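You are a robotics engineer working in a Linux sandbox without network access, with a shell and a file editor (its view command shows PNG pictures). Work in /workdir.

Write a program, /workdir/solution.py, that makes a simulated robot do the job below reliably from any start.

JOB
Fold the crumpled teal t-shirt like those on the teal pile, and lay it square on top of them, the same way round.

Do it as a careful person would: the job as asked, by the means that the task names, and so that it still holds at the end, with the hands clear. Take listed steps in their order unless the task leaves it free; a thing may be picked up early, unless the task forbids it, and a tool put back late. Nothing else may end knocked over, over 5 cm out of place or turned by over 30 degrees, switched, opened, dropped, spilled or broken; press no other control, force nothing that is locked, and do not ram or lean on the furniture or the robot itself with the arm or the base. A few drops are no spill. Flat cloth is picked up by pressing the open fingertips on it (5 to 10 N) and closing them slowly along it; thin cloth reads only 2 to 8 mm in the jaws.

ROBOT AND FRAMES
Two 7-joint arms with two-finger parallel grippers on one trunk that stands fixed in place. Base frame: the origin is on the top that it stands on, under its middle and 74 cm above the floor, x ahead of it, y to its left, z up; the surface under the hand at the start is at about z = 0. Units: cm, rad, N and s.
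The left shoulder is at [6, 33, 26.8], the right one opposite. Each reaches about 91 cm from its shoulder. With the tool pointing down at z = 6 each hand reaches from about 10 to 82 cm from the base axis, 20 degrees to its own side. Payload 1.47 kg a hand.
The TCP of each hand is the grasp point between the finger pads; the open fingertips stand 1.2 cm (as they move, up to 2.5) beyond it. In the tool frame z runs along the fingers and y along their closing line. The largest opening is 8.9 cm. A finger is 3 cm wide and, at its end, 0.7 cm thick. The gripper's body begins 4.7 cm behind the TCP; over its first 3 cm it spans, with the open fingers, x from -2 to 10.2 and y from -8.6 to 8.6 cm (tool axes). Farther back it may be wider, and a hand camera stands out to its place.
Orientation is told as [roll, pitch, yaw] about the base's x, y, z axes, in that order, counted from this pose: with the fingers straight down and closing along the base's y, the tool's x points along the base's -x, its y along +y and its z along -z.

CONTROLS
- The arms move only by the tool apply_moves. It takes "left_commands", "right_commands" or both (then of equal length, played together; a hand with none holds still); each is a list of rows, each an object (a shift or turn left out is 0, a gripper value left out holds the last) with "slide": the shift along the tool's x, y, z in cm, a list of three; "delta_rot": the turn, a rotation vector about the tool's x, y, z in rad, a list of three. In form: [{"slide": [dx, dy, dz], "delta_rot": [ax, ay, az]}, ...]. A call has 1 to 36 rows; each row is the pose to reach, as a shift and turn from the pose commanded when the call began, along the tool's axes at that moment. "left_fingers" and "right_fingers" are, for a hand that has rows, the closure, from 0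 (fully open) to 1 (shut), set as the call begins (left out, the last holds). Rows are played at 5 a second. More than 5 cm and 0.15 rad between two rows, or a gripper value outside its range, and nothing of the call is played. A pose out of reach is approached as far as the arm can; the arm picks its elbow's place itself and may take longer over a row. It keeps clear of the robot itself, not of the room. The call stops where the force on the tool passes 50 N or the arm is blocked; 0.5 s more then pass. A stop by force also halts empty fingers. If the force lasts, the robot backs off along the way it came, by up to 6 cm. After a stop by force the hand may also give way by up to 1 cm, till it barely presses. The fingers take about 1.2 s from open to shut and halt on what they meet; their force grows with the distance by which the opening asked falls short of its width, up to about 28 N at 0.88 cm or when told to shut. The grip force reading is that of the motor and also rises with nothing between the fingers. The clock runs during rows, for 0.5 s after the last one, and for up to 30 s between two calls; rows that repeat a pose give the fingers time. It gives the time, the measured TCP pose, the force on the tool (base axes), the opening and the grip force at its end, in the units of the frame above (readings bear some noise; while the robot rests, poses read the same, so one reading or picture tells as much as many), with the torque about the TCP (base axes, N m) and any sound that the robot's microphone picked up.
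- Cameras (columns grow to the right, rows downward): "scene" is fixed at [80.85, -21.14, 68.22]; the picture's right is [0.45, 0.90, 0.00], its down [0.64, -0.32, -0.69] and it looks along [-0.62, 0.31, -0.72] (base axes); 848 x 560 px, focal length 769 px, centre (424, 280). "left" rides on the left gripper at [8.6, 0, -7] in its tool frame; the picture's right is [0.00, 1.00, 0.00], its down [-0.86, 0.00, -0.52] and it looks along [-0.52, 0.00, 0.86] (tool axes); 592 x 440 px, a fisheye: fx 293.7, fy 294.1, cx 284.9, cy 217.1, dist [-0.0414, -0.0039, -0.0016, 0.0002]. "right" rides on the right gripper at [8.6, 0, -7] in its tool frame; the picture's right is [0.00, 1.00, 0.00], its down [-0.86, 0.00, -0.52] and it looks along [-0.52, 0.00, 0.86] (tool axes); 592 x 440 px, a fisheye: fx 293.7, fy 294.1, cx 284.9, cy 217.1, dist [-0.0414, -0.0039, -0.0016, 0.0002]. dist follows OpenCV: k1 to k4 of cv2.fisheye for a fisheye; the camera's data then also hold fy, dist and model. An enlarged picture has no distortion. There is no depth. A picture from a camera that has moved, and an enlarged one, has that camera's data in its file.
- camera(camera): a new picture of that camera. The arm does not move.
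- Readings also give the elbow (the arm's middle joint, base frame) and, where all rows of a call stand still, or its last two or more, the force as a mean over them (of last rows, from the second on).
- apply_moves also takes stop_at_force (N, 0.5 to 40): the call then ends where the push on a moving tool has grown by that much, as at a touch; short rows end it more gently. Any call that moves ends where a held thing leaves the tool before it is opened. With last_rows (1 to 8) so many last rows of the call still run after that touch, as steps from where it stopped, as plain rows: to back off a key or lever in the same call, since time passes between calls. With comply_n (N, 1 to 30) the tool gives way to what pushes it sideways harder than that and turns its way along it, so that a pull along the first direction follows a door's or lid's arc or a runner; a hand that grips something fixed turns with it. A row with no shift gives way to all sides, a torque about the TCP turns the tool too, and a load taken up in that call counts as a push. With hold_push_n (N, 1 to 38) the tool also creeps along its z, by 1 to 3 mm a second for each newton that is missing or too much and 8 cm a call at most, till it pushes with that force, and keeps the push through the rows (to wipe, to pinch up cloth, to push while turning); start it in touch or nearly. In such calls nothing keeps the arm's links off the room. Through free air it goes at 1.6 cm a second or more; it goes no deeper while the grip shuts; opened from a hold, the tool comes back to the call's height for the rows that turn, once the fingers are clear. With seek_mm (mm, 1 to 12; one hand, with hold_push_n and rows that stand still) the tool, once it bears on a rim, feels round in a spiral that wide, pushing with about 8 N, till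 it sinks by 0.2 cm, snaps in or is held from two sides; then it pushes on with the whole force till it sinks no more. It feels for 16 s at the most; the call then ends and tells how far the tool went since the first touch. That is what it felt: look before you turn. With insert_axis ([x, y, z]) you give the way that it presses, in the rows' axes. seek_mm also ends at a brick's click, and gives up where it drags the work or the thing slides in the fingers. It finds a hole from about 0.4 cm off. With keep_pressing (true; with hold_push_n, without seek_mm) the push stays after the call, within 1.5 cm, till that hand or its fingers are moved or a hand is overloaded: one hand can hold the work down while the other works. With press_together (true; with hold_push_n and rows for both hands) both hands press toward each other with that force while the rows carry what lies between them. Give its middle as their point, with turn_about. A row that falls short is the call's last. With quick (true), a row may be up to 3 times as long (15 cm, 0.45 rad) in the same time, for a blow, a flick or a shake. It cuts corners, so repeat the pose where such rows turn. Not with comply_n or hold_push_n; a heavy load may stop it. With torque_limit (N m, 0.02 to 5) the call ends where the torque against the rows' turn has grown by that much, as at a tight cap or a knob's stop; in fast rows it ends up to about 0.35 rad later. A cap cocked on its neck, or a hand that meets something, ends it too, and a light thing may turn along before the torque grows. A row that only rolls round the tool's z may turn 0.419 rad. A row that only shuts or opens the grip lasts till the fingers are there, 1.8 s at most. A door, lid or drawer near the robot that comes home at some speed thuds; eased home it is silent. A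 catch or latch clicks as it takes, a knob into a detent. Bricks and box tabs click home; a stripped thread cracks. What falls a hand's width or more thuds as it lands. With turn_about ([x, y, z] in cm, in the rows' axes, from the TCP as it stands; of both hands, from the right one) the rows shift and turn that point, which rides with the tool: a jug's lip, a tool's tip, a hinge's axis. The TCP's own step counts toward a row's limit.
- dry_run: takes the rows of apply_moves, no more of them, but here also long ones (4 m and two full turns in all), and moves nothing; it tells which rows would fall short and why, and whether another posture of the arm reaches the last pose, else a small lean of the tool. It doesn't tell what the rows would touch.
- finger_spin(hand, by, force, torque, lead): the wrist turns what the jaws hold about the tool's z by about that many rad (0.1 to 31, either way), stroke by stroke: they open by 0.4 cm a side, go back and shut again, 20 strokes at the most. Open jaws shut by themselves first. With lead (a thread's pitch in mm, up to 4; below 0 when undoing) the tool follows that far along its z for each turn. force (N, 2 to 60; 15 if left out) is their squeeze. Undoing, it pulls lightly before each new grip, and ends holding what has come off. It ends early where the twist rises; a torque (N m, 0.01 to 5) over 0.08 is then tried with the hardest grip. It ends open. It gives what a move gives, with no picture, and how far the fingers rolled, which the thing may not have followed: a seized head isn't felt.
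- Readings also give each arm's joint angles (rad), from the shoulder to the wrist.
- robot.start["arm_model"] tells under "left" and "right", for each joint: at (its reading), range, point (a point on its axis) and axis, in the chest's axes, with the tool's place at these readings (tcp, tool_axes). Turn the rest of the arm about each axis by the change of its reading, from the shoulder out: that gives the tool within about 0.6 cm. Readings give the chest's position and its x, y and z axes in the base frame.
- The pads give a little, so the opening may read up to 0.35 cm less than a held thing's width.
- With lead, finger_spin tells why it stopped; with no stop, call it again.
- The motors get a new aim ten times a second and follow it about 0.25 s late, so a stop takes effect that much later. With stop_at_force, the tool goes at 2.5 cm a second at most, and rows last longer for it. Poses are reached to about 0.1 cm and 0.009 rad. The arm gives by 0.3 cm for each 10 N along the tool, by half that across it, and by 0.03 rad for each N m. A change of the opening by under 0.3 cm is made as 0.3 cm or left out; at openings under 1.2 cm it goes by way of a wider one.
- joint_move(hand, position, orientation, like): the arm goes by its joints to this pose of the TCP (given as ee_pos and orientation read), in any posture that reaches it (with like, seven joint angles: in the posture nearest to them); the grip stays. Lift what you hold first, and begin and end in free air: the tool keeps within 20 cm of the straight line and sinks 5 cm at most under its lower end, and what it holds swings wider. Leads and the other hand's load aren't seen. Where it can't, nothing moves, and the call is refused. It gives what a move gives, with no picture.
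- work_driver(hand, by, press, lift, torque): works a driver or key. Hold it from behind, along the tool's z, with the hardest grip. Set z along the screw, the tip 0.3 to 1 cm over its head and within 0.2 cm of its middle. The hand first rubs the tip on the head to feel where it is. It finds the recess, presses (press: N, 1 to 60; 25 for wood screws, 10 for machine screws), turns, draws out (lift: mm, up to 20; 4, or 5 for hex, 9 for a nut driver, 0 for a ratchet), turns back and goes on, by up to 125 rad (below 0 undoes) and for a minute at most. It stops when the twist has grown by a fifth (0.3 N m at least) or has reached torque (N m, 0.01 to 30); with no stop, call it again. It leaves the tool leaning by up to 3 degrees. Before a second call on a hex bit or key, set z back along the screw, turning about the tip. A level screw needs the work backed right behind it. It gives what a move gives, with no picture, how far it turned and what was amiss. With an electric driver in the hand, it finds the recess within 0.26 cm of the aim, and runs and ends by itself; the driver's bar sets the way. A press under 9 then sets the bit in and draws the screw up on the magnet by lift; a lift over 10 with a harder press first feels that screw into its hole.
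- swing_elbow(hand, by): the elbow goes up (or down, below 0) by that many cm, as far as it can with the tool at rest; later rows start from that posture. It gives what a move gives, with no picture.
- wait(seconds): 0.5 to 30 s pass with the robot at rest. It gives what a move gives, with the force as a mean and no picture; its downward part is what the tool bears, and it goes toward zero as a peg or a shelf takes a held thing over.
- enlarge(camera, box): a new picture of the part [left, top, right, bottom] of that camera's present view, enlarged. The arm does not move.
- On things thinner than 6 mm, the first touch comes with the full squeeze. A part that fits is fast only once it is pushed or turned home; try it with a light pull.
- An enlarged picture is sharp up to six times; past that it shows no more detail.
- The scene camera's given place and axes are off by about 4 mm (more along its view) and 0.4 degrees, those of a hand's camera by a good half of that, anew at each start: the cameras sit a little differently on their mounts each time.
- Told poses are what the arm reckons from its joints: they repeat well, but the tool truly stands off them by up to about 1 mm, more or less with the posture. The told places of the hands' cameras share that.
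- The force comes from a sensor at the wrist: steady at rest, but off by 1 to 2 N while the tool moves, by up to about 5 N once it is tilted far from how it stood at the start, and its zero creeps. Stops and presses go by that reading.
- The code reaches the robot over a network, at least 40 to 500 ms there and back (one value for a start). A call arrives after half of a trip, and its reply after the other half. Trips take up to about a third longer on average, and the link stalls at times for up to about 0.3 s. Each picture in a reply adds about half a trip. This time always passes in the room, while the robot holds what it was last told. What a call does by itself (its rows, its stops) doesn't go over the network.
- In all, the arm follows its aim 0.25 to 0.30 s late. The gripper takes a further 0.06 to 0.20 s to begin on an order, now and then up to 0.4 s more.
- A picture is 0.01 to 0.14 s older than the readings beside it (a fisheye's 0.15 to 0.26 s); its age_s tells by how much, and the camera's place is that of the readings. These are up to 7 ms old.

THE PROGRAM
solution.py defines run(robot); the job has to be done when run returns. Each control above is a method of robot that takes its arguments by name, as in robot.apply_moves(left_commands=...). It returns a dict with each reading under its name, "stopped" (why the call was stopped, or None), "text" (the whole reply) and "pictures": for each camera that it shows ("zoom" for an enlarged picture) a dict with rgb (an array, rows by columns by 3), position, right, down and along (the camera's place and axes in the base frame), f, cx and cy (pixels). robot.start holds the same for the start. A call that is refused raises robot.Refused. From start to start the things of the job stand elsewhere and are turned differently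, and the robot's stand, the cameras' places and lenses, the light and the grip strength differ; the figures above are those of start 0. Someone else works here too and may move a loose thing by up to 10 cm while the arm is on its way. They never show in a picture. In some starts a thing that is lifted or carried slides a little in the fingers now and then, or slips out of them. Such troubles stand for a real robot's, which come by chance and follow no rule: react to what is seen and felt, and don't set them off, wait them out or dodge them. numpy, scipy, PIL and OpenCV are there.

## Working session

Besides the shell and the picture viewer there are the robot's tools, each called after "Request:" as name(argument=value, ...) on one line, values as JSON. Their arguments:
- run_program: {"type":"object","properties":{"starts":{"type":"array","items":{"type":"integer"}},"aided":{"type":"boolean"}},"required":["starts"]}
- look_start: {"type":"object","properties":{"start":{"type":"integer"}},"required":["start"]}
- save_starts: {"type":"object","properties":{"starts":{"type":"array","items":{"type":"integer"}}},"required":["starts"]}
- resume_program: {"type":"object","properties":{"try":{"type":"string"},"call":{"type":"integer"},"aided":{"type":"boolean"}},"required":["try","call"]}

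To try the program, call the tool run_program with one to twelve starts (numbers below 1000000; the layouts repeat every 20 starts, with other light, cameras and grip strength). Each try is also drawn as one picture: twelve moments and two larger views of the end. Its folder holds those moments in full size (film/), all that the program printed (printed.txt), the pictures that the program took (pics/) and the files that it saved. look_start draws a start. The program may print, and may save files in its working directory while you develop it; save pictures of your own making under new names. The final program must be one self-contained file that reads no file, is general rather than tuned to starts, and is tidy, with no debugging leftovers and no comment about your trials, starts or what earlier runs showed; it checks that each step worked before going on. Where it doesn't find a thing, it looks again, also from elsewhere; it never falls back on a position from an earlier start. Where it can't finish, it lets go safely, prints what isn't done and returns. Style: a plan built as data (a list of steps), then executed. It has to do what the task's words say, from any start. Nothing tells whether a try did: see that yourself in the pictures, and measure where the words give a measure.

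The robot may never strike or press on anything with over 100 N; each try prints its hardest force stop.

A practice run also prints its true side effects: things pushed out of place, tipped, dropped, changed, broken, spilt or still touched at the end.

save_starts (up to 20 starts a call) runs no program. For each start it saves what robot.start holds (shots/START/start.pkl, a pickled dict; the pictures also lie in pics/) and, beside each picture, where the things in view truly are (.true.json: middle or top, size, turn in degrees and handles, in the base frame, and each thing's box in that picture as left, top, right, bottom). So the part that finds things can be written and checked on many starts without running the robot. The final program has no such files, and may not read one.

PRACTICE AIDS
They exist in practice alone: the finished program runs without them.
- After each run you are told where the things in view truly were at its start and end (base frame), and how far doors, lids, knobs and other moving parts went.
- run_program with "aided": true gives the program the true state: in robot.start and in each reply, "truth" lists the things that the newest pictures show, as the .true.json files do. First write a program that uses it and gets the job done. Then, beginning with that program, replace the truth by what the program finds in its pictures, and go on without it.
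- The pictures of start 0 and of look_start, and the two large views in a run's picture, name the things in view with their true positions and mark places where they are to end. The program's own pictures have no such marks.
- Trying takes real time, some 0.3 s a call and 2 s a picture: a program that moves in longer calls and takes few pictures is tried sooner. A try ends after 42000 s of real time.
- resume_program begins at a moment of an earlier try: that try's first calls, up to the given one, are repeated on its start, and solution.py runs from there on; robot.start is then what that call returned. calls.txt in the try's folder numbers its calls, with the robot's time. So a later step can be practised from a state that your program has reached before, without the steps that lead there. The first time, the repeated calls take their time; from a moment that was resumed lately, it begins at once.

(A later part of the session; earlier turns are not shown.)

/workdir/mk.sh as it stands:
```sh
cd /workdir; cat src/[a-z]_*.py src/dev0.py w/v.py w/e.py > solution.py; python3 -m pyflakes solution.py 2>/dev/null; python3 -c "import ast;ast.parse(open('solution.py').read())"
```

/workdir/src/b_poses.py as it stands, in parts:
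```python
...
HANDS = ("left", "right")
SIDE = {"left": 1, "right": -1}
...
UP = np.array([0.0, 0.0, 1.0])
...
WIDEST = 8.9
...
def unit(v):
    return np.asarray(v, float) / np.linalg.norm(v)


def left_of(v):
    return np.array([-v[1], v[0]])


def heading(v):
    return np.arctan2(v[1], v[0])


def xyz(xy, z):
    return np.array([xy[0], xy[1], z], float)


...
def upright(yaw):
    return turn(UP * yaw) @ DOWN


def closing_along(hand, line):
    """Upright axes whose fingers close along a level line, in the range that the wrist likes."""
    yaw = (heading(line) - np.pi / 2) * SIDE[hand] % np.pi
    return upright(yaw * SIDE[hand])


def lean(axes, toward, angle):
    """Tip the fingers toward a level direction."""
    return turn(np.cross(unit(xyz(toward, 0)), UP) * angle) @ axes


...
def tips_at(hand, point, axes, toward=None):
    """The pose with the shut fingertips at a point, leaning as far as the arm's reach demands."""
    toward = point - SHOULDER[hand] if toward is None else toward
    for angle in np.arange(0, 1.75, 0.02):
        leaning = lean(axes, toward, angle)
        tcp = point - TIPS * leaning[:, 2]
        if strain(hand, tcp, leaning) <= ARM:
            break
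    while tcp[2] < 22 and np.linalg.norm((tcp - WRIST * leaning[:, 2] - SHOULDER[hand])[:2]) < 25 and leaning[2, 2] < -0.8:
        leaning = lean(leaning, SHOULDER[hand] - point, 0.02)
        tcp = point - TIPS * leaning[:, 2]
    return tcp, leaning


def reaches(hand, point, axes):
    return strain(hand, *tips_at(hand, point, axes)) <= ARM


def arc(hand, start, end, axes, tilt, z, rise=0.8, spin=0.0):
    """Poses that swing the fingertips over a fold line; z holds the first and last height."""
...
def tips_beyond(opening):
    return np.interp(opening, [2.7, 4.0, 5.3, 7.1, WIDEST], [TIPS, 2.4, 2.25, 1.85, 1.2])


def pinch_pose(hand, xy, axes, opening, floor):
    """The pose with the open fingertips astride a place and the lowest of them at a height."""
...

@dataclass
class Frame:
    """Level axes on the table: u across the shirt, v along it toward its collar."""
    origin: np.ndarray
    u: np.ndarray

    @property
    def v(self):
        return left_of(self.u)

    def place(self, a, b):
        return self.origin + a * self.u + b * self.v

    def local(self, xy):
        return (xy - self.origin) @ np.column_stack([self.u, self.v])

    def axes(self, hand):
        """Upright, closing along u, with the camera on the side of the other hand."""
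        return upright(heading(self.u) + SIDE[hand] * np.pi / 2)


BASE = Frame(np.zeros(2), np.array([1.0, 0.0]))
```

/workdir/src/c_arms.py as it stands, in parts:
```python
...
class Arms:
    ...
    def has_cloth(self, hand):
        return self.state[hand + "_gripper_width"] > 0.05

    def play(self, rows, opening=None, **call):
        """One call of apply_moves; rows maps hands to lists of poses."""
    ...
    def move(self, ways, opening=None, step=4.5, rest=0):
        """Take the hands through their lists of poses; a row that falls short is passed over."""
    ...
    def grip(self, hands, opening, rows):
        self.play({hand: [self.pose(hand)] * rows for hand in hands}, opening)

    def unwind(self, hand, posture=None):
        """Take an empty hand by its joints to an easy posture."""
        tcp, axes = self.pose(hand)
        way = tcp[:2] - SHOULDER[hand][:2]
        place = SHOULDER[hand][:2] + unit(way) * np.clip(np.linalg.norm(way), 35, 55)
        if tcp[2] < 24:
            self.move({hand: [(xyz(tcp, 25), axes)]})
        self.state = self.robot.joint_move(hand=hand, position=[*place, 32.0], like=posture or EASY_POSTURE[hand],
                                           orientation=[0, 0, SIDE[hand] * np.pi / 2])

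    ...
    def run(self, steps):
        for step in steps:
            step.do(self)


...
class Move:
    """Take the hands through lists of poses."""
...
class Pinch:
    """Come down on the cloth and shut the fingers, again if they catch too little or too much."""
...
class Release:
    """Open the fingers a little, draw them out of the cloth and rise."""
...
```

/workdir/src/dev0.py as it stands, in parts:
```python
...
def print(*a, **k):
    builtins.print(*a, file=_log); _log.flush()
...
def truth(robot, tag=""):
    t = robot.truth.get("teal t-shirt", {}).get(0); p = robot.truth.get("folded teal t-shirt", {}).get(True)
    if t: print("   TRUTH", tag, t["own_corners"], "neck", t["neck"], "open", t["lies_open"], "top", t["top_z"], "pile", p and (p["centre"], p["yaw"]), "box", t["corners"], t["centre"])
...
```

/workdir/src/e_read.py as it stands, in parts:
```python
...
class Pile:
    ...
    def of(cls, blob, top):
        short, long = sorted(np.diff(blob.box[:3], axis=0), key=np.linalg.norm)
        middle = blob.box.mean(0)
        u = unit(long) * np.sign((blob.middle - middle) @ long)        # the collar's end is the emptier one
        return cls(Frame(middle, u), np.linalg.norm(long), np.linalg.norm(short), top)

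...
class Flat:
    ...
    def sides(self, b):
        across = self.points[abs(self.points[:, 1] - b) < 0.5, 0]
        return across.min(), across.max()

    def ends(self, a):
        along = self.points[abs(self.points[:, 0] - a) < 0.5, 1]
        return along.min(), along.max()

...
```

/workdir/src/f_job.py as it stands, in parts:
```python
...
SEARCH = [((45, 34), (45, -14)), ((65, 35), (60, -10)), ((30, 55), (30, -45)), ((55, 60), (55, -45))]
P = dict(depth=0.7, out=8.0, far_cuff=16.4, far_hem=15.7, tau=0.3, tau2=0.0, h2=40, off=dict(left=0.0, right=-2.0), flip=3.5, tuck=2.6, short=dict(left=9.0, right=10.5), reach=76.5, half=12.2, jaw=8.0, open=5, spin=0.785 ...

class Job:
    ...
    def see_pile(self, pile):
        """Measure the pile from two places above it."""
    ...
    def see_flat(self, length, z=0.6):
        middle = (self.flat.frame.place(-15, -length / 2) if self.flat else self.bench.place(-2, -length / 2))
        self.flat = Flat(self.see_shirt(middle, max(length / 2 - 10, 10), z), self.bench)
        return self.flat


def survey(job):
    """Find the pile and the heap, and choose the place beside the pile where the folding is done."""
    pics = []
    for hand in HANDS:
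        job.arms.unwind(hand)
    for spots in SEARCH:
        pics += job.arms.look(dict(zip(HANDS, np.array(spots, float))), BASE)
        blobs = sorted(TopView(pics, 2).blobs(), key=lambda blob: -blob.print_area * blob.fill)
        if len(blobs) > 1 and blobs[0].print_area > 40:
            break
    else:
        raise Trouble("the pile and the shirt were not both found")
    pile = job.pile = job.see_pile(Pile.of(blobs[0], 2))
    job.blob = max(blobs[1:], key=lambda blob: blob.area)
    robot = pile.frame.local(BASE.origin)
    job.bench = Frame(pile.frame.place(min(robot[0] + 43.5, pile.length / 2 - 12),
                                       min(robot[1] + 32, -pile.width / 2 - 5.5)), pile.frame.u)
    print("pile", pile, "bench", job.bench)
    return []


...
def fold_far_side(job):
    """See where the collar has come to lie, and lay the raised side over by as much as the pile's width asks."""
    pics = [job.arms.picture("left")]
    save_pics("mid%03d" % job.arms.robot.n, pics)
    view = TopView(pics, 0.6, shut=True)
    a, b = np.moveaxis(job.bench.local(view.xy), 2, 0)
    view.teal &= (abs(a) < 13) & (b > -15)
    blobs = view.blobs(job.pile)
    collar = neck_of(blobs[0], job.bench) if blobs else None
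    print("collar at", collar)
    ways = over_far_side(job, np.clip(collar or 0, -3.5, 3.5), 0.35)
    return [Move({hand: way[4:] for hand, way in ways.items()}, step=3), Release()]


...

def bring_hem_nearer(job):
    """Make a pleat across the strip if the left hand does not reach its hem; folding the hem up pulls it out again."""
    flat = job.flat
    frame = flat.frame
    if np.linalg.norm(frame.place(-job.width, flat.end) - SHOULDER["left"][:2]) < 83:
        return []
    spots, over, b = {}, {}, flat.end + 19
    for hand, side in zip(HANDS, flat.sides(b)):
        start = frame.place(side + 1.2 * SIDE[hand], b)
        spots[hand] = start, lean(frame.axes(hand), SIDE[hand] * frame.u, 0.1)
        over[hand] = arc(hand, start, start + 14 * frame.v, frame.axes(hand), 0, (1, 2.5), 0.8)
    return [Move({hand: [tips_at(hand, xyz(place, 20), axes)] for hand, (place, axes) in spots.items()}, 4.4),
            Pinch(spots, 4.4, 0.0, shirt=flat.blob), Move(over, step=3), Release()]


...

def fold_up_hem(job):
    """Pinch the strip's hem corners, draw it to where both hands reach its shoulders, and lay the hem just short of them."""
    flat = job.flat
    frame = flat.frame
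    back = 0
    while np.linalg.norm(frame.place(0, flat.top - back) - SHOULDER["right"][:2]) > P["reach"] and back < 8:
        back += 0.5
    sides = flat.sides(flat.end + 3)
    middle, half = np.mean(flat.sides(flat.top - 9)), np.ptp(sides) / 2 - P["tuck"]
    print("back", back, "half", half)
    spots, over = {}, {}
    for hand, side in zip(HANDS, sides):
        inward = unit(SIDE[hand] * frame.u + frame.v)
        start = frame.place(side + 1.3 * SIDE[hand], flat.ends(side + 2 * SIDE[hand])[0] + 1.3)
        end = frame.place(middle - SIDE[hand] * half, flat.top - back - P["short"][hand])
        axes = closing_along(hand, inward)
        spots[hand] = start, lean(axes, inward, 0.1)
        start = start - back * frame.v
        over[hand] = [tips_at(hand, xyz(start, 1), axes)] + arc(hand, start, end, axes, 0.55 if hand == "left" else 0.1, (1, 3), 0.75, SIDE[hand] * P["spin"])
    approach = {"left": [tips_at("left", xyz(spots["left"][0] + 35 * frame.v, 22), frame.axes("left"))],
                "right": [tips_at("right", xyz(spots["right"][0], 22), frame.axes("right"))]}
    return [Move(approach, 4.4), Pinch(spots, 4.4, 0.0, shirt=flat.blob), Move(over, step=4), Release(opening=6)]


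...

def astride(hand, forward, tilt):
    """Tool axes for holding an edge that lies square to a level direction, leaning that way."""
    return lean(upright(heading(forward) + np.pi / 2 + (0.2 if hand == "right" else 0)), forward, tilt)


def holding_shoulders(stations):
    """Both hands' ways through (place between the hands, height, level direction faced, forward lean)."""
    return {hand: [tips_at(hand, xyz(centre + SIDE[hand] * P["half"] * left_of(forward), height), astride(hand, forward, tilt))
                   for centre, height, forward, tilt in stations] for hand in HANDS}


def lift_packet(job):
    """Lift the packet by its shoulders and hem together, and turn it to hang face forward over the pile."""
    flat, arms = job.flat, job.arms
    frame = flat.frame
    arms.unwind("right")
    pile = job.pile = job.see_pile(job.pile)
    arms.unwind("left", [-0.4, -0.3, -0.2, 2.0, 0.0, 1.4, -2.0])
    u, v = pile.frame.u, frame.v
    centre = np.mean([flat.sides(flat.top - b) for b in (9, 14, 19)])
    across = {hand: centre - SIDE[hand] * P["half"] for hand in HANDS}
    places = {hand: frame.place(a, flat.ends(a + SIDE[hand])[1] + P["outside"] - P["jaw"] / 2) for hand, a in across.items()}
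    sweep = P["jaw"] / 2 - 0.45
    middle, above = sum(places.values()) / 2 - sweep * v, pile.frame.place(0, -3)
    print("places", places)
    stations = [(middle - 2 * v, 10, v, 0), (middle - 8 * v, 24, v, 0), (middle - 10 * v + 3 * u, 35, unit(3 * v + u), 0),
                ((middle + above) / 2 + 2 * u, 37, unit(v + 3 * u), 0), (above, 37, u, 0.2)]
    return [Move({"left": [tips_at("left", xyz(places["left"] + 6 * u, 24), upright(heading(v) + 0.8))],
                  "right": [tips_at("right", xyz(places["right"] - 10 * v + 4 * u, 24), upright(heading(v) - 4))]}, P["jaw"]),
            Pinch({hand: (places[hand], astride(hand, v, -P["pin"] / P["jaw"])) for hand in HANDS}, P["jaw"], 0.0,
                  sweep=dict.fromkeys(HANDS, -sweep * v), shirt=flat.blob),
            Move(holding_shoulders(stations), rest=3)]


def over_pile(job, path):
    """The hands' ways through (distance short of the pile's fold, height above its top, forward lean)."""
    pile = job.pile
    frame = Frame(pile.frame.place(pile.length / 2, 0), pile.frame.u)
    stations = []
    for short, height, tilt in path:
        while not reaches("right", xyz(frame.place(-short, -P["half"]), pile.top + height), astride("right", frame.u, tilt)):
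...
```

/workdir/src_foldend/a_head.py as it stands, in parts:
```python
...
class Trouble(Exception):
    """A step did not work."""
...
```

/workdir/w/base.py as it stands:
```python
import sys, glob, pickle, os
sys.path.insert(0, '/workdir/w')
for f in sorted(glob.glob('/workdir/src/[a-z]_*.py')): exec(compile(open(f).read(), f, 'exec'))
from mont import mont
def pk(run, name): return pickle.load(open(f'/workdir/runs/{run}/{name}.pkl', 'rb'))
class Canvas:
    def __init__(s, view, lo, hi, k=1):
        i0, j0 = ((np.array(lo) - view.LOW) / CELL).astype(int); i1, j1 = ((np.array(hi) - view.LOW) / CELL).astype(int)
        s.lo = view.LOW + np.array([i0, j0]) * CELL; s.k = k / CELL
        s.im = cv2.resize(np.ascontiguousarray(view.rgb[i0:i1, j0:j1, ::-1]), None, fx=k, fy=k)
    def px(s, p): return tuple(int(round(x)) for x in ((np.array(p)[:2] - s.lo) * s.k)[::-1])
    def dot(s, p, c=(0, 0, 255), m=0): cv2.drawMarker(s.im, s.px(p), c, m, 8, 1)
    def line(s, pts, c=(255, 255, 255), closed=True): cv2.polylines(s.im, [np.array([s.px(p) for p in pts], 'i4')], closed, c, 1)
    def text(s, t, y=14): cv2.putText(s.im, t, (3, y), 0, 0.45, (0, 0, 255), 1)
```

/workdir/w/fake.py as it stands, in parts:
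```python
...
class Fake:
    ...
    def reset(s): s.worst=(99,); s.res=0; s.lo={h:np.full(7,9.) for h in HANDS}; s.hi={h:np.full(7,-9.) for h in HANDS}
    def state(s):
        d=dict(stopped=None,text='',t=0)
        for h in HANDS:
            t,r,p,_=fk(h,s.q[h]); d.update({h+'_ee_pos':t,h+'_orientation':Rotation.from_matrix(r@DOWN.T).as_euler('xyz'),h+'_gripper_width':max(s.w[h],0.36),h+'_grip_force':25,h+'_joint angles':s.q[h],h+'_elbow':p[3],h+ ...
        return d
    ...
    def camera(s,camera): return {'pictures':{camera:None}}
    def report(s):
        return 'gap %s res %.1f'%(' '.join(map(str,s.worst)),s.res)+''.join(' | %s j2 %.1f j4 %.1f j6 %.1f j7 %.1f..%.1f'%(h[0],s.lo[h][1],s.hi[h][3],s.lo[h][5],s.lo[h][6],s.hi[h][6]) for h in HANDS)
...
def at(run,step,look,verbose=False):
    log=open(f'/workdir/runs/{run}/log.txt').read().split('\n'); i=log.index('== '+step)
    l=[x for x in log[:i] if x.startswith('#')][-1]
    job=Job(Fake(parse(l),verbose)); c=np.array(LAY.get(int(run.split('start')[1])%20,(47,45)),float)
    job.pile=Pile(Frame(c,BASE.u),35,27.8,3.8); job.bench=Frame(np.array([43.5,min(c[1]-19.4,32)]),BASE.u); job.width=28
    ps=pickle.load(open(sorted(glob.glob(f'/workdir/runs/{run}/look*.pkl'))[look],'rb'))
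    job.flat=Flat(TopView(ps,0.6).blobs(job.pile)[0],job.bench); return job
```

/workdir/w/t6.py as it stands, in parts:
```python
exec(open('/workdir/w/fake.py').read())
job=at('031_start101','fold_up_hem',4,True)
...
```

View /workdir/w/o.jpg

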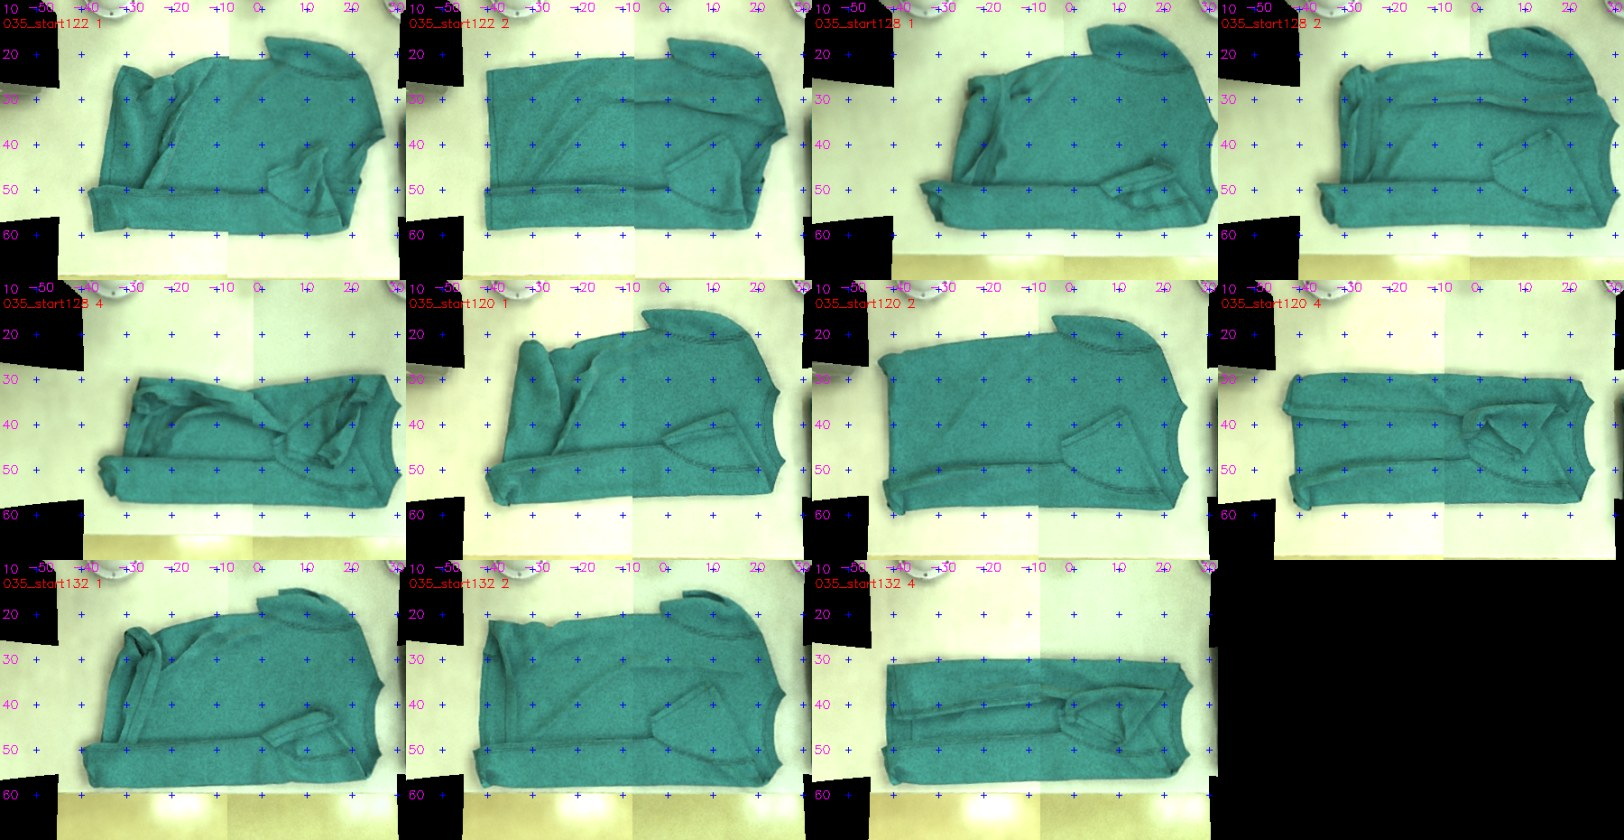

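```bash
cd /workdir; for s in 127 121; do sed -n '/== fold_far_side/,/== fold_near/p' runs/035_start$s/log.txt | grep -v "TRUTH\|^flat" | sed 's/ F[-0-9.,]* / /g; s/|.*//' | cut -c1-120 | head -22; done; cat w/kin.py | head -60
```

```text
== fold_far_side
collar at 0.6999999999999993
#44 t=58 apply 44.5,4.9,4.4 o-0.35,0.01,1.57 w0.2 g28 j1.2,0.3,-0.5,2.4,-0.4,0.2,-0.5 e13,22,54 
#45 t=59 apply 44.5,4.9,4.4 o-0.35,0.01,1.57 w3.12 g0 j1.2,0.3,-0.5,2.4,-0.4,0.2,-0.5 e13,22,54 
#46 t=60 apply 43.1,5.0,16.2 o-0.35,0.01,1.57 w3.12 g0 j1.2,-0.1,-0.5,2.4,-0.5,0.6,-0.5 e9,32,56 
#48 t=64 apply 41.5,11.2,38.0 o-0.01,0.35,1.57 w8.88 g0 j1.3,-0.5,-0.7,2.0,-0.0,1.3,-0.9 e7,44,55 
== take_far_side
#51 t=67 apply 58.9,10.6,7.6 o0.15,0.00,1.54 w4.4 g0 j1.0,0.8,-0.8,1.6,0.6,1.2,-1.6 e22,16,45 
#54 t=70 apply 58.9,10.6,2.8 o0.15,0.00,1.54 w4.4 g0 j0.9,0.9,-0.7,1.6,0.7,1.1,-1.6 e23,15,43 
#55 t=71 apply 58.9,10.6,2.9 o0.15,0.00,1.53 w0.4 g28 j0.9,0.9,-0.7,1.6,0.7,1.1,-1.6 e23,15,43 
#56 t=76 apply 22.5,11.2,42.4 o0.01,0.10,1.58 w0.4 g28 j1.6,-0.8,-0.4,2.1,-0.2,1.7,-0.3 e9,50,51 
#57 t=76 apply 22.5,11.7,42.4 o0.01,0.10,1.58 w0.4 g28 j1.6,-0.8,-0.4,2.1,-0.2,1.7,-0.3 e9,51,51 
#58 t=77 apply 22.5,12.2,42.3 o0.01,0.10,1.58 w0.4 g28 j1.6,-0.8,-0.4,2.1,-0.3,1.7,-0.3 e8,51,50 
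#59 t=78 apply 22.6,12.8,42.4 o0.01,0.10,1.58 w0.4 g28 j1.6,-0.8,-0.4,2.1,-0.3,1.7,-0.3 e8,51,50 
== lay_again
#61 t=83 apply 57.8,11.1,3.8 o0.49,0.00,1.57 w0.36 g28 j3.0,-1.1,-2.3,1.1,-0.5,1.6,-0.9 e34,32,36 
#62 t=84 apply 57.8,11.1,3.8 o0.49,0.00,1.57 w3.08 g0 j3.0,-1.1,-2.3,1.1,-0.5,1.6,-0.9 e34,32,36 
#63 t=86 apply 59.8,11.2,15.3 o0.49,0.01,1.57 w3.08 g0 j3.1,-1.3,-1.7,0.7,-1.0,2.1,-0.8 e35,30,34 
#65 t=86 apply 59.6,11.2,16.1 o0.50,0.00,1.57 w3.08 g0 j3.1,-1.3,-1.7,0.7,-1.0,2.1,-0.8 e35,30,34 
#66 t=87 apply 59.7,11.3,17.2 o0.49,0.01,1.57 w3.08 g0 j3.1,-1.3,-1.7,0.7,-1.0,2.1,-0.8 e35,30,35 
#67 t=88 apply 59.6,11.3,17.8 o0.49,0.01,1.58 w3.08 g0 j3.1,-1.3,-1.7,0.7,-1.0,2.1,-0.8 e34,30,35 
TROUBLE a pose is out of reach
== fold_far_side
collar at 1.1000000000000014
#44 t=60 apply 45.4,4.3,4.4 o-0.35,0.00,1.57 w0.2 g20 j1.0,0.3,-0.4,2.4,-0.5,0.2,-0.4 e15,23,53 
#45 t=61 apply 45.4,4.3,4.4 o-0.35,0.00,1.57 w3.12 g0 j1.0,0.3,-0.4,2.4,-0.5,0.2,-0.4 e15,23,53 
#46 t=63 apply 44.0,4.4,16.2 o-0.35,0.00,1.57 w3.12 g0 j1.0,-0.0,-0.3,2.4,-0.5,0.6,-0.5 e9,31,56 
#48 t=65 apply 41.5,10.7,37.9 o-0.00,0.35,1.57 w8.88 g0 j1.2,-0.4,-0.6,2.0,0.1,1.3,-1.0 e6,42,55 
== take_far_side
#51 t=68 apply 58.7,10.3,7.7 o0.15,-0.01,1.54 w4.4 g0 j0.9,0.7,-0.7,1.6,0.5,1.2,-1.5 e23,17,46 
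#54 t=71 apply 58.8,10.2,2.8 o0.15,0.00,1.54 w4.4 g0 j0.9,0.8,-0.6,1.6,0.6,1.1,-1.6 e24,16,44 
#55 t=74 apply 58.8,10.0,2.9 o0.15,0.00,1.53 w0.4 g20 j0.9,0.8,-0.6,1.6,0.6,1.1,-1.6 e24,16,44 
#56 t=75 apply 58.8,10.0,2.9 o0.15,0.00,1.53 w0.4 g20 j0.9,0.8,-0.6,1.6,0.6,1.1,-1.6 e24,16,44 
#57 t=79 apply 22.4,10.8,42.2 o-0.00,0.11,1.57 w0.4 g20 j1.5,-0.8,-0.3,2.1,-0.2,1.7,-0.4 e6,50,52 
#58 t=80 apply 22.5,11.3,42.1 o-0.00,0.11,1.57 w0.4 g20 j1.5,-0.8,-0.3,2.1,-0.2,1.7,-0.4 e6,50,51 
#59 t=81 apply 22.5,11.8,42.2 o-0.00,0.11,1.57 w0.4 g19 j1.5,-0.8,-0.3,2.1,-0.2,1.7,-0.4 e6,50,51 
#60 t=82 apply 22.4,12.3,42.2 o-0.00,0.11,1.57 w0.4 g21 j1.5,-0.8,-0.3,2.1,-0.2,1.7,-0.4 e6,50,51 
#61 t=83 apply 22.4,12.9,42.2 o-0.00,0.11,1.57 w0.4 g20 j1.4,-0.8,-0.3,2.1,-0.2,1.7,-0.4 e5,51,51 
== lay_again
#63 t=87 apply 57.6,10.4,3.6 o0.50,0.00,1.57 w0.4 g20 j0.7,1.1,-0.6,1.1,0.6,1.6,-1.5 e30,18,37 
#64 t=90 apply 57.6,10.4,3.5 o0.50,0.00,1.57 w3.08 g0 j0.7,1.1,-0.6,1.1,0.6,1.6,-1.5 e30,18,37 
#65 t=92 apply 59.5,10.4,15.0 o0.50,0.00,1.57 w3.08 g0 j0.5,1.1,-0.5,0.7,0.6,1.9,-1.4 e31,21,37 
#67 t=94 apply 41.5,10.8,38.0 o-0.01,0.35,1.57 w8.88 g0 j1.1,-0.4,-0.6,2.0,0.1,1.3,-1.0 e5,42,55 
== fold_near_side
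exec(open('/workdir/w/base.py').read())
import re
from scipy.optimize import least_squares
AM=pickle.load(open('/workdir/shots/0/start.pkl','rb'))['arm_model']; CH=np.array([0,0,26.8])
def fk(hand,q):
    m=AM[hand]; R=np.eye(3); t=np.zeros(3); pts=[]; axs=[]
    for p,a,q0,qi in zip(np.array(m['point']),np.array(m['axis']),m['at'],q):
        pts.append(R@p+t+CH); axs.append(R@a); r=turn(unit(a)*(qi-q0)); t=t+R@(p-r@p); R=R@r
    return R@np.array(m['tcp'])+t+CH, R@np.array(m['tool_axes']).T, np.array(pts), np.array(axs)
def skel(hand,q):
    tcp,R,p,a=fk(hand,q); w=p[4]; e=p[3]; d=a[4]*np.sign(a[4]@(w-e)); e2=w-d*((w-e)@d); f=p[6]; w2=f+R[:,2]*((w-f)@R[:,2])
    return dict(col=(p[0]*[1,1,0],p[0]),up=(p[0],p[2]),el=(p[2],e),el2=(e,e2),fore=(e2,w),wr=(w,w2),hand=(w2,tcp-6*R[:,2]),cam=(tcp-10*R[:,2],tcp+R@CAMERA))
S=np.linspace(0,1,15)[:,None]
def gap(ql,qr,n=1):
    A,B=skel('left',ql),skel('right',qr); o=[]
    for i,(a,b) in A.items():
        for j,(c,d) in B.items():
            o.append((round(np.linalg.norm((a+(b-a)*S)[:,None]-(c+(d-c)*S),axis=2).min(),1),i,j))
    return sorted(o)[:n]
def solve(hand,tcp,R,q0,elbow=None):
    def res(q):
        t,r,p,_=fk(hand,q); return np.r_[t-tcp,30*Rotation.from_matrix(r@R.T).as_rotvec(),0.3*(p[3]-elbow) if elbow is not None else [],2*(q-q0)]
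    return least_squares(res,q0).x
def ik(hand,tcp,R,q):
    q=np.array(q,float); lo,hi=np.array(AM[hand]['range']).T
    for _ in range(25):
        t,r,p,a=fk(hand,q); e=np.r_[tcp-t,20*Rotation.from_matrix(R@r.T).as_rotvec()]
        if np.linalg.norm(e)<0.05: break
        J=np.r_[np.cross(a,t-p).T,20*a.T]; d=J.T@np.linalg.solve(J@J.T+4*np.eye(6),e); q=np.clip(q+d*min(1,0.2/abs(d).max()),lo,hi)
    return q,np.linalg.norm(e)
def parse(l):
    o=[]
    for h,m in zip(HANDS,re.findall(r'(\S+) o(\S+) F\S+ w\S+ g\S+ j(\S+) e(\S+)',l)):
        p,an,q,e=[np.array(eval(x),float) for x in m]; o.append(solve(h,p,Rotation.from_euler('xyz',an).as_matrix()@DOWN,q,e))
    return o
if __name__=='__main__':
    for f in sorted(glob.glob('/workdir/runs/0[23]*/log.txt')):
        for l in open(f):
            if 'meet the other' in l and len(parse(l))==2:
                print(f[14:-8],l[:5],[(float(d),a,b) for d,a,b in gap(*parse(l),3)],re.findall(r'short by (\S+)',l))
```

```bash
cd /workdir; cp -r src /tmp/src_036; python3 - <<'EOF'
s=open('src/f_job.py').read()
s=s[:s.index('def fold_up_hem(job):')]+'''def astride(hand, forward, tilt):
    """Tool axes for holding an edge that lies square to a level direction, leaning that way."""
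    return lean(upright(heading(forward) + np.pi / 2 + (0.2 if hand == "right" else 0)), forward, tilt)


def shoulder_places(flat):
    """For each hand, the point on the strip's shoulder seam where it is to be held."""
    centre = np.mean([flat.sides(flat.top - b) for b in (9, 14, 19)])
    across = {hand: centre - SIDE[hand] * P["half"] for hand in HANDS}
    return {hand: flat.frame.place(a, flat.ends(a)[1]) for hand, a in across.items()}


def fold_up_hem(job):
    """Pinch the strip's hem corners and carry them to just short of its shoulders."""
    flat, arms = job.flat, job.arms
    frame = flat.frame
    job.pile = job.see_pile(job.pile)
    arms.unwind("left", [-0.4, -0.3, -0.2, 2.0, 0.0, 1.4, -2.0])
    arms.unwind("right")
    spots, over = {}, {}
    for (hand, seam), side in zip(shoulder_places(flat).items(), flat.sides(flat.end + 7)):
        inward = unit(SIDE[hand] * frame.u + frame.v)
        start = frame.place(side + 1.3 * SIDE[hand], flat.ends(side + 2 * SIDE[hand])[0] + P["hem_in"])
        end = frame.place(frame.local(seam)[0], flat.top - P["deep"])
        axes = closing_along(hand, inward)
        spots[hand] = start, lean(axes, inward, 0.1)
        over[hand] = arc(hand, start, end, axes, 0.1, (1, 4), 0.75, SIDE[hand] * P["spin"])
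        over[hand] += [tips_at(hand, xyz(end, z), astride(hand, frame.v, 0)) for z in (2.5, 1.3)]
    approach = {"left": [tips_at("left", xyz(spots["left"][0] + 35 * frame.v, 22), frame.axes("left"))],
                "right": [tips_at("right", xyz(spots["right"][0], 22), frame.axes("right"))]}
    return [Move(approach, 4.4), Pinch(spots, P["hem_jaw"], 0.0, shirt=flat.blob), Move(over, step=3.5, rest=1), Peek()]


def holding_shoulders(stations):
    """Both hands' ways through (place between the hands, height, level direction faced, forward lean)."""
    return {hand: [tips_at(hand, xyz(centre + SIDE[hand] * P["half"] * left_of(forward), height), astride(hand, forward, tilt))
                   for centre, height, forward, tilt in stations] for hand in HANDS}


def lift_packet(job):
    """Gather the shoulders in beside the hem, lift the packet, and turn it to hang face forward over the pile."""
    flat, pile = job.flat, job.pile
    u, v = pile.frame.u, flat.frame.v
    seams = shoulder_places(flat)
    pins = {hand: flat.frame.place(flat.frame.local(seam)[0], flat.top - P["deep"]) for hand, seam in seams.items()}
    jaw = min(max((seams[hand] - pins[hand]) @ v for hand in HANDS) + P["outside"], WIDEST)
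    middle, above = sum(pins.values()) / 2, pile.frame.place(0, -3)
    print("pins", pins, "seams", seams, "jaw", jaw)
    stations = [(middle - 2 * v, 10, v, 0), (middle - 8 * v, 24, v, 0), (middle - 10 * v + 3 * u, 35, unit(3 * v + u), 0),
                ((middle + above) / 2 + 2 * u, 37, unit(v + 3 * u), 0), (above, 37, u, 0.2)]
    return [Gather({hand: (pin, astride(hand, v, 0)) for hand, pin in pins.items()}, v, jaw), Peek(), Move(holding_shoulders(stations), rest=3)]


def over_pile(job, path):
    """The hands' ways through (distance short of the pile's fold, height above its top, forward lean)."""
    pile = job.pile
    frame = Frame(pile.frame.place(pile.length / 2, 0), pile.frame.u)
    stations = []
    for short, height, tilt in path:
        while not reaches("right", xyz(frame.place(-short, -P["half"]), pile.top + height), astride("right", frame.u, tilt)):
            short += 0.25
        stations.append((frame.place(-short, 0), pile.top + height, frame.u, tilt))
    return holding_shoulders(stations)


def lay_down_packet(job):
    """Swing the packet's fold out over the pile's far end, and draw it back as it is laid down."""
    u, drop, stop, tilt, low, wide = job.pile.frame.u, P["drop"], P["stop"], P["tilt"], P["low"], P["open"]
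    out = over_pile(job, [(P["turn"], drop + 3, 0.4)])
    start = {hand: [(tcp - xyz(P["run"] * u, 0), axes)] for hand, [(tcp, axes)] in out.items()}
    swing = {hand: [(tcp - sink * UP, axes) for sink in (0, 4.5, 9)] for hand, [(tcp, axes)] in out.items()}
    return [Move(start, rest=8), Move(swing, step=4.8), Peek(),
            Move(over_pile(job, [(stop - 17, 16.5, 0.3), (stop - 10, 11, 0.3), (stop - 4, 6.5, tilt), (stop, 3, tilt)]), step=3), Peek(),
            Release(opening=2, draw=False),
            Move(over_pile(job, [(stop + wide / 2 - 1, low + 0.8, -0.1)]), wide, step=0.7, rest=1), Peek(),
            Move(over_pile(job, [(stop + wide / 2 + P["stroke"], low + 0.3, -0.15), (stop + wide / 2 + P["stroke"] + 1, low + 2, -0.15)]), step=1),
            Move(over_pile(job, [(stop + wide / 2 + P["stroke"], 10, -0.1), (stop, 20, 0)]))]


class Peek:
    def do(self, arms):
        arms.robot.camera(camera="left")
        if P["scene"]: arms.robot.camera(camera="right"); arms.robot.camera(camera="scene")
        truth(arms.robot, "peek")


def check_pile(job):
    job.arms.unwind("right")
    pile = job.see_pile(job.pile)
    print("end", pile)


PLAN = [(survey, None), (take_cuff, None), (take_hem, None), (hang, check_hang), (lay_out, None), (fold_far_side, check_folded_side),
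        (take_far_side, None), (lay_again, check_laid), (fold_near_side, check_strip), (fold_sleeve, check_strip), (bring_hem_nearer, check_pleat), (fold_up_hem, None), (lift_packet, None), (lay_down_packet, check_pile)]


'''
import re
s=re.sub(r'P = dict\(.*\)\n','P = dict(depth=0.7, out=8.0, far_cuff=16.2, far_hem=15.7, tau=0.3, tau2=0.0, h2=40, off=dict(left=0.0, right=-1.5), flip=3.5, half=11.7, open=6, spin=0.785, stretch=0.7, drag=1.05, stop=25.5, pin=0.9, outside=0.8, drop=26, tilt=0.35, turn=-3, run=9.5, deep=11.0, hem_in=1.0, hem_jaw=3.6, low=1.7, stroke=4.5, scene=False)\n',s,1)
s=s.replace('min(robot[1] + 32, -pile.width / 2 - 5.5)','min(robot[1] + 26, -pile.width / 2 - 5.5)')
s=s.replace('np.clip(collar or 0, -3.5, 3.5), 0.35)','np.clip(0.7 * (collar or 0), -3.5, 2), 0.35)')
open('src/f_job.py','w').write(s)
s=open('src/c_arms.py').read()
s=s.replace('''        if tcp[2] < 24:
            self.move({hand: [(xyz(tcp, 25), axes)]})
''','''        if tcp[2] < 14:
            self.move({hand: [(xyz(tcp, 15), axes)]})
''')
s=s.replace('''@dataclass
class Tauten:''','''@dataclass
class Gather:
    """Add the cloth that lies ahead to what the hands hold: one finger pins, the other reaches out and draws in."""
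    pins: dict                                 # hand: (place, tool axes)
    ahead: np.ndarray
    opening: float

    def poses(self, openings, slope, floor):
        """The hands' poses at these openings; the reaching finger is at the floor when wide open, the pinning one higher by the slope."""
        ways = {}
        for hand, (place, axes) in self.pins.items():
            tcp, axes = pinch_pose(hand, place + self.ahead * self.opening / 2, lean(axes, -self.ahead, slope / self.opening), self.opening, floor)
            ways[hand] = [(tcp - xyz(self.ahead * (self.opening - max(w, 0.9)) / 2, 0) - (tips_beyond(w) - tips_beyond(self.opening)) * axes[:, 2], axes)
                          for w in openings]
        return ways

    def do(self, arms):
        held = {hand: arms.state[hand + "_gripper_width"] for hand in self.pins}
        openings = np.clip(np.arange(1.5, self.opening + 4.5, 1.5), 0, self.opening)
        for floor in (0, -0.15, -0.3):
            arms.holding.clear()
            arms.play(self.poses(openings, -0.5, 1.2), self.opening)
            arms.play(self.poses([self.opening], P["pin"], floor), stop_at_force=20)
            arms.play(self.poses(self.opening - openings, P["pin"], floor), 0)
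            arms.grip(HANDS, 0, 3)
            if all(arms.state[hand + "_gripper_width"] > width + 0.1 for hand, width in held.items()):
                arms.holding.update(self.pins)
                return
        raise Trouble("the shoulders were not caught")


@dataclass
class Tauten:''')
open('src/c_arms.py','w').write(s)
s=open('src/e_read.py').read()
s=s.replace('u = unit(long) * np.sign((blob.middle - middle) @ long)  ','u = unit(long) * np.copysign(1, (blob.middle - middle) @ long)')
open('src/e_read.py','w').write(s)
EOF
sed -i 's/for angle in np.arange(0, 1.75, 0.02):/for angle in np.arange(0, 1.31, 0.02):/' src/b_poses.py
cat > w/t7.py <<'EOF'
exec(open('/workdir/w/fake.py').read())
Peek.do=lambda s,a:None
_s=Fake.state
def st(s):
    d=_s(s); s.k=getattr(s,'k',0)+0.05
    for h in HANDS: d[h+'_gripper_width']+=s.k
    return d
Fake.state=st
for r,k,step in (('131',4,'bring_hem_nearer'),('123',4,'bring_hem_nearer'),('124',4,'bring_hem_nearer'),('121',5,'fold_up_hem'),('132',4,'bring_hem_nearer')):
    job=at('035_start'+r,step,k,r in sys.argv)
    for f in (fold_up_hem,lift_packet,lay_down_packet):
        job.arms.robot.reset()
        try: job.arms.run(f(job))
        except Trouble as e: print(e)
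        print(r,job.pile.frame.origin,f.__name__,job.arms.robot.report())
EOF
python3 w/t7.py 123 2>&1 | cut -c1-200
```

```text
131 [42. 45.] fold_up_hem gap 7.3 hand fore res 0.0 | l j2 -0.5 j4 2.8 j6 0.4 j7 -2.3..1.1 | r j2 -0.3 j4 2.1 j6 0.8 j7 -1.8..0.7
pins {'left': array([32.5822111, 14.2825384]), 'right': array([55.98176637, 14.42680634])} seams {'left': array([32.52971531, 22.7971005 ]), 'right': array([55.92766355, 23.20202018])} jaw 8.9
131 [42. 45.] lift_packet gap 12.4 cam hand res 0.0 | l j2 -0.4 j4 2.9 j6 0.3 j7 -1.9..0.7 | r j2 0.5 j4 1.2 j6 0.9 j7 0.4..2.5
131 [42. 45.] lay_down_packet gap 14.8 cam hand res 0.0 | l j2 -0.5 j4 2.8 j6 0.3 j7 -2.4..-2.0 | r j2 0.6 j4 1.4 j6 0.2 j7 2.5..2.9
   52,55,38 o-0.0,0.3,1.6 j0.1,0.5,-1.1,1.2,0.7,2.0,-2.3 e22,36,52 | 42,-36,38 o-0.0,0.3,-1.6 j0.2,-0.3,-0.4,1.9,0.2,1.6,-1.8 e1,-36,56 50.4 cam cam
   52,55,32 o-0.0,-0.0,1.6 j-0.3,0.1,-0.1,1.7,0.0,1.4,-2.0 e13,36,55 | 42,-36,38 o-0.0,0.3,-1.6 j0.2,-0.3,-0.4,1.9,0.2,1.6,-1.8 e1,-36,56
   52,55,32 o-0.0,-0.0,1.6 j-0.3,0.1,-0.1,1.7,0.0,1.4,-2.0 e13,36,55 | 42,-36,32 o-0.0,0.0,-1.6 j0.2,-0.4,-0.2,2.2,-0.1,1.4,-1.6 e-0,-35,56
   31,-7,24 o-0.0,0.0,1.6 j0.2,-0.0,0.8,2.0,0.0,1.1,-0.6 e8,29,56 | 57,-40,24 o0.0,-0.0,-1.6 j0.2,0.1,-0.3,1.8,0.0,1.2,-1.7 e15,-33,55 29.7 cam up
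   30,-41,8 o-0.1,0.5,2.3 j1.2,1.1,0.4,0.9,-0.9,0.9,1.0 e16,6,36 | 57,-41,8 o-0.1,-0.0,-2.4 j0.2,0.4,-0.4,2.0,0.3,0.9,-1.1 e23,-32,51 11.8 hand up
   30,-41,3 o-0.1,0.5,2.3 j1.2,1.2,0.3,0.9,-0.9,0.8,1.0 e16,6,33 | 57,-41,3 o-0.1,-0.0,-2.4 j0.1,0.5,-0.3,2.0,0.3,0.8,-1.2 e25,-32,50 12.5 hand up
   30,-41,3 o-0.1,0.5,2.3 j1.2,1.2,0.3,0.9,-0.9,0.8,1.0 e16,6,33 | 57,-41,3 o-0.1,-0.0,-2.4 j0.1,0.5,-0.3,2.0,0.3,0.8,-1.2 e25,-32,50 13.4 hand up
   32,14,4 o0.0,-0.0,3.1 j0.2,-0.1,0.5,2.8,0.1,0.4,0.5 e8,30,56 | 56,14,4 o0.0,-0.0,-3.0 j0.8,1.0,-0.1,1.1,0.1,1.1,0.5 e25,-13,39 7.0 hand fore
123 [47. 45.] fold_up_hem gap 7.0 hand fore res 0.0 | l j2 -0.4 j4 2.8 j6 0.4 j7 -2.3..1.1 | r j2 -0.4 j4 2.1 j6 0.8 j7 -1.7..0.8
pins {'left': array([32.23021235, 14.38689198]), 'right': array([55.62899397, 14.14810605])} seams {'left': array([32.3222414 , 23.40487555]), 'right': array([55.71521321, 22.59678323])} jaw 8.9
   32,19,3 o-0.1,-0.0,3.1 j0.1,-0.1,0.4,2.8,-0.0,0.4,0.5 e8,31,56 | 56,19,3 o-0.1,0.1,-3.0 j0.9,1.1,-0.1,1.0,0.1,1.0,0.6 e25,-12,36 14.4 cam hand
   32,19,2 o0.1,-0.0,3.1 j0.2,-0.1,0.3,2.9,0.4,0.3,0.1 e9,31,56 | 55,19,2 o0.1,0.2,-3.0 j1.0,1.1,-0.2,1.0,0.0,1.0,0.7 e23,-10,35 13.2 cam cam
   32,15,3 o0.1,-0.0,3.1 j0.2,-0.1,0.4,2.8,0.3,0.3,0.3 e8,30,56 | 55,15,3 o0.1,0.2,-3.0 j1.0,0.9,-0.2,1.2,0.0,0.9,0.6 e22,-12,40 13.0 cam cam
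   32,15,3 o0.1,-0.0,3.1 j0.2,-0.1,0.4,2.8,0.3,0.3,0.3 e8,30,56 | 55,15,3 o0.1,0.2,-3.0 j1.0,0.9,-0.2,1.2,0.0,0.9,0.6 e22,-12,40 13.0 cam cam
   47,54,39 o-0.2,-0.0,1.6 j0.1,-0.3,-0.6,1.8,-0.1,1.3,-2.0 e3,36,56 | 46,29,39 o-0.5,-0.3,1.8 j1.3,0.6,-0.4,1.0,0.1,1.0,2.4 e14,-13,48 12.5 cam hand
123 [47. 45.] lift_packet gap 12.5 cam hand res 0.0 | l j2 -0.4 j4 2.9 j6 0.3 j7 -2.0..0.6 | r j2 0.5 j4 1.2 j6 0.9 j7 0.4..2.4
   57,57,35 o-0.4,-0.0,1.6 j0.2,0.0,-0.7,1.8,0.2,1.0,-2.2 e11,35,56 | 56,32,33 o-1.4,-0.5,2.0 j1.7,1.2,-1.3,1.4,0.2,-0.2,3.1 e8,-5,36 18.4 cam hand
   67,57,26 o-0.4,-0.0,1.6 j0.1,0.4,-0.6,1.6,0.5,0.9,-2.3 e22,34,52 | 65,32,24 o-1.4,-0.5,2.0 j1.3,1.5,-1.3,0.9,0.4,-0.2,3.1 e19,-6,27 20.9 cam hand
   38,57,9 o-0.3,-0.0,1.6 j0.2,-0.2,-0.9,2.7,0.3,0.3,-2.6 e5,37,56 | 38,33,9 o-0.4,0.0,1.8 j1.4,1.0,-0.4,1.0,0.0,1.0,2.6 e12,-6,38 15.1 cam hand
   38,57,9 o-0.3,-0.0,1.6 j0.2,-0.2,-0.9,2.7,0.3,0.3,-2.6 e5,37,56 | 38,33,9 o-0.4,0.0,1.8 j1.4,1.0,-0.4,1.0,0.0,1.0,2.6 e12,-6,38 15.1 cam hand
   37,57,9 o0.1,-0.0,1.6 j0.1,0.0,-0.7,2.4,-0.0,0.8,-2.2 e11,36,56 | 37,33,9 o-0.0,-0.2,1.8 j1.2,1.0,-0.2,1.0,0.3,1.1,2.4 e17,-8,38 15.4 cam hand
   31,57,10 o0.2,-0.0,1.6 j0.0,-0.2,-0.7,2.6,-0.3,0.8,-2.1 e5,36,56 | 31,33,10 o0.1,-0.1,1.8 j1.2,1.0,-0.1,1.0,0.3,1.2,2.4 e16,-8,39 15.7 cam hand
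   39,57,26 o-0.0,-0.0,1.6 j0.1,-0.3,-0.6,2.2,-0.2,1.2,-2.0 e2,36,56 | 39,33,26 o-0.2,-0.2,1.8 j1.2,0.8,-0.2,1.0,0.2,1.1,2.4 e15,-11,45 15.8 cam hand
123 [47. 45.] lay_down_packet gap 15.1 cam hand res 0.0 | l j2 -0.3 j4 2.7 j6 0.3 j7 -2.6..-2.0 | r j2 0.6 j4 1.5 j6 -0.2 j7 2.4..3.1
124 [47. 50.] fold_up_hem gap 7.2 hand fore res 0.0 | l j2 -0.5 j4 2.9 j6 0.4 j7 -2.4..1.0 | r j2 -0.4 j4 2.2 j6 0.7 j7 -1.6..0.9
pins {'left': array([32.07476353, 19.76986849]), 'right': array([55.43140347, 18.34601082])} seams {'left': array([32.60234778, 28.42424151]), 'right': array([55.96978241, 27.17745748])} jaw 8.9
124 [47. 50.] lift_packet gap 10.5 cam hand res 0.0 | l j2 -0.5 j4 2.9 j6 0.3 j7 -2.1..0.5 | r j2 0.5 j4 1.3 j6 0.8 j7 0.6..2.5
124 [47. 50.] lay_down_packet gap 16.4 cam hand res 0.0 | l j2 -0.4 j4 2.6 j6 0.4 j7 -2.9..-2.0 | r j2 0.6 j4 1.4 j6 -0.1 j7 2.3..3.1
121 [42. 35.] fold_up_hem gap 9.2 hand fore res 0.0 | l j2 -0.5 j4 2.6 j6 0.5 j7 -2.0..1.2 | r j2 -0.3 j4 2.1 j6 0.8 j7 -1.8..0.6
pins {'left': array([31.98079147,  3.69240002]), 'right': array([55.38052587,  3.58090951])} seams {'left': array([32.01942963, 11.80181327]), 'right': array([55.42348866, 12.59798224])} jaw 8.9
121 [42. 35.] lift_packet gap 11.2 hand fore res 0.0 | l j2 -0.5 j4 2.7 j6 0.3 j7 -1.8..1.0 | r j2 0.3 j4 1.6 j6 0.8 j7 0.3..2.3
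121 [42. 35.] lay_down_packet gap 14.8 cam hand res 0.0 | l j2 -0.7 j4 3.0 j6 0.4 j7 -2.1..-1.8 | r j2 0.5 j4 1.7 j6 0.6 j7 2.3..2.7
132 [37. 45.] fold_up_hem gap 7.4 hand fore res 0.0 | l j2 -0.6 j4 2.8 j6 0.4 j7 -2.1..1.2 | r j2 -0.4 j4 2.2 j6 0.8 j7 -1.8..0.7
pins {'left': array([31.51725721, 14.87060025]), 'right': array([54.90733875, 15.55183837])} seams {'left': array([31.27459945, 23.20217272]), 'right': array([54.69581484, 22.81444065])} jaw 8.9
132 [37. 45.] lift_packet gap 12.3 cam hand res 0.0 | l j2 -0.6 j4 2.9 j6 0.3 j7 -1.9..0.6 | r j2 0.5 j4 1.2 j6 0.9 j7 0.4..2.5
132 [37. 45.] lay_down_packet gap 14.5 col wr res 0.0 | l j2 -0.7 j4 2.9 j6 0.4 j7 -2.3..-1.9 | r j2 0.5 j4 1.3 j6 0.4 j7 2.5..2.8<stdin>:100: DeprecationWarning: 'count' is passed as positional argument
```

```bash
cd /workdir; python3 - <<'EOF'
s=open('src/f_job.py').read()
s=s.replace('''over[hand] = arc(hand, start, end, axes, 0.1, (1, 4), 0.75, SIDE[hand] * P["spin"])''','''over[hand] = arc(hand, start, end, axes, 0.65 if hand == "left" else 0.1, (1, 4), 0.65, SIDE[hand] * P["spin"])[:-1]''')
s=s.replace('for z in (2.5, 1.3)]','for z in (3.5, 1.3)]').replace('deep=11.0','deep=10.2').replace('stop=25.5','stop=26.2').replace('drop=26,','drop=27,')
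open('src/f_job.py','w').write(s)
EOF
python3 w/t7.py 2>&1 | grep fold_up | cut -c1-200; cat > w/v.py <<'EOF'
def vary():
    P["scene"] = True
def resume(job):
    del PLAN[:-3]
    job.width = 28; job.see_flat(66)
EOF
sh mk.sh
```

```text
131 [42. 45.] fold_up_hem gap 12.2 hand fore res 0.0 | l j2 -0.6 j4 2.8 j6 0.5 j7 -2.3..1.0 | r j2 -0.3 j4 2.1 j6 0.8 j7 -1.8..0.7
123 [47. 45.] fold_up_hem gap 11.8 hand up res 0.0 | l j2 -0.6 j4 2.8 j6 0.4 j7 -2.3..1.0 | r j2 -0.4 j4 2.1 j6 0.8 j7 -1.7..0.7
124 [47. 50.] fold_up_hem gap 10.7 hand fore res 0.0 | l j2 -0.6 j4 2.9 j6 0.4 j7 -2.4..0.9 | r j2 -0.4 j4 2.2 j6 0.7 j7 -1.6..0.9
121 [42. 35.] fold_up_hem gap 13.5 hand fore res 0.0 | l j2 -0.5 j4 2.8 j6 0.2 j7 -2.0..1.1 | r j2 -0.3 j4 2.1 j6 0.8 j7 -1.8..0.6
132 [37. 45.] fold_up_hem gap 12.0 hand fore res 0.0 | l j2 -0.6 j4 2.9 j6 0.5 j7 -2.1..1.1 | r j2 -0.4 j4 2.2 j6 0.8 j7 -1.8..0.7
```

Request:
resume_program(try="035_start123", call=91, aided=true)

```text
start 123: the program crashed; ended at 165 s after 24 calls; force stops 0; side effects: shirt is still touched; picture: runs/037_start123/film.png
truly, at the start (base frame, cm): teal t-shirt middle [51.4, -4.4, 2.0], its own corners (two of the hem, then the upper outer ends) [[64.6, -3.5, 0.2], [60.6, -0.2, 0.2], [59.9, -3.4, 0.5], [55.6, 1.3, 6.8]], the middle of its top edge [46.0, -28.6, 0.8], 26% lying open; folded teal t-shirt middle [47.0, 45.0, 2.9], turned 91.0 degrees; folded teal t-shirt middle [46.4, 45.7, 0.9], turned 89.0 degrees
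truly, at the end (base frame, cm): teal t-shirt middle [43.7, 4.8, 1.2], its own corners (two of the hem, then the upper outer ends) [[52.7, 19.0, 1.1], [34.9, 17.5, 1.8], [46.1, 9.4, 1.8], [39.8, 13.1, 0.8]], the middle of its top edge [42.4, 23.3, 0.2], 31% lying open; folded teal t-shirt middle [47.0, 45.0, 2.9], turned 91.0 degrees; folded teal t-shirt middle [46.4, 45.7, 0.9], turned 89.0 degrees
Traceback (most recent call last):
  File "solution.py", line 1038, in run
    print("==", plan.__name__); job.arms.run(plan(job)); break
                                ~~~~~~~~~~~~^^^^^^^^^^^
  File "solution.py", line 273, in run
    step.do(self)
    ~~~~~~~^^^^^^
  File "solution.py", line 356, in do
    arms.play(self.poses([self.opening], P["pin"], floor), stop_at_force=20)
    ~~~~~~~~~^^^^^^^^^^^^^^^^^^^^^^^^^^^^^^^^^^^^^^^^^^^^^^^^^^^^^^^^^^^^^^^
  File "solution.py", line 198, in play
    self.state = self.robot.apply_moves(**call)
                 ~~~~~~~~~~~~~~~~~~~~~~^^^^^^^^
  File "solution.py", line 1007, in call
    l = getattr(s.r, name)(**k); s.n += 1; s.note(l)
Refused: row 1 steps farther than a row can; nothing moved
```

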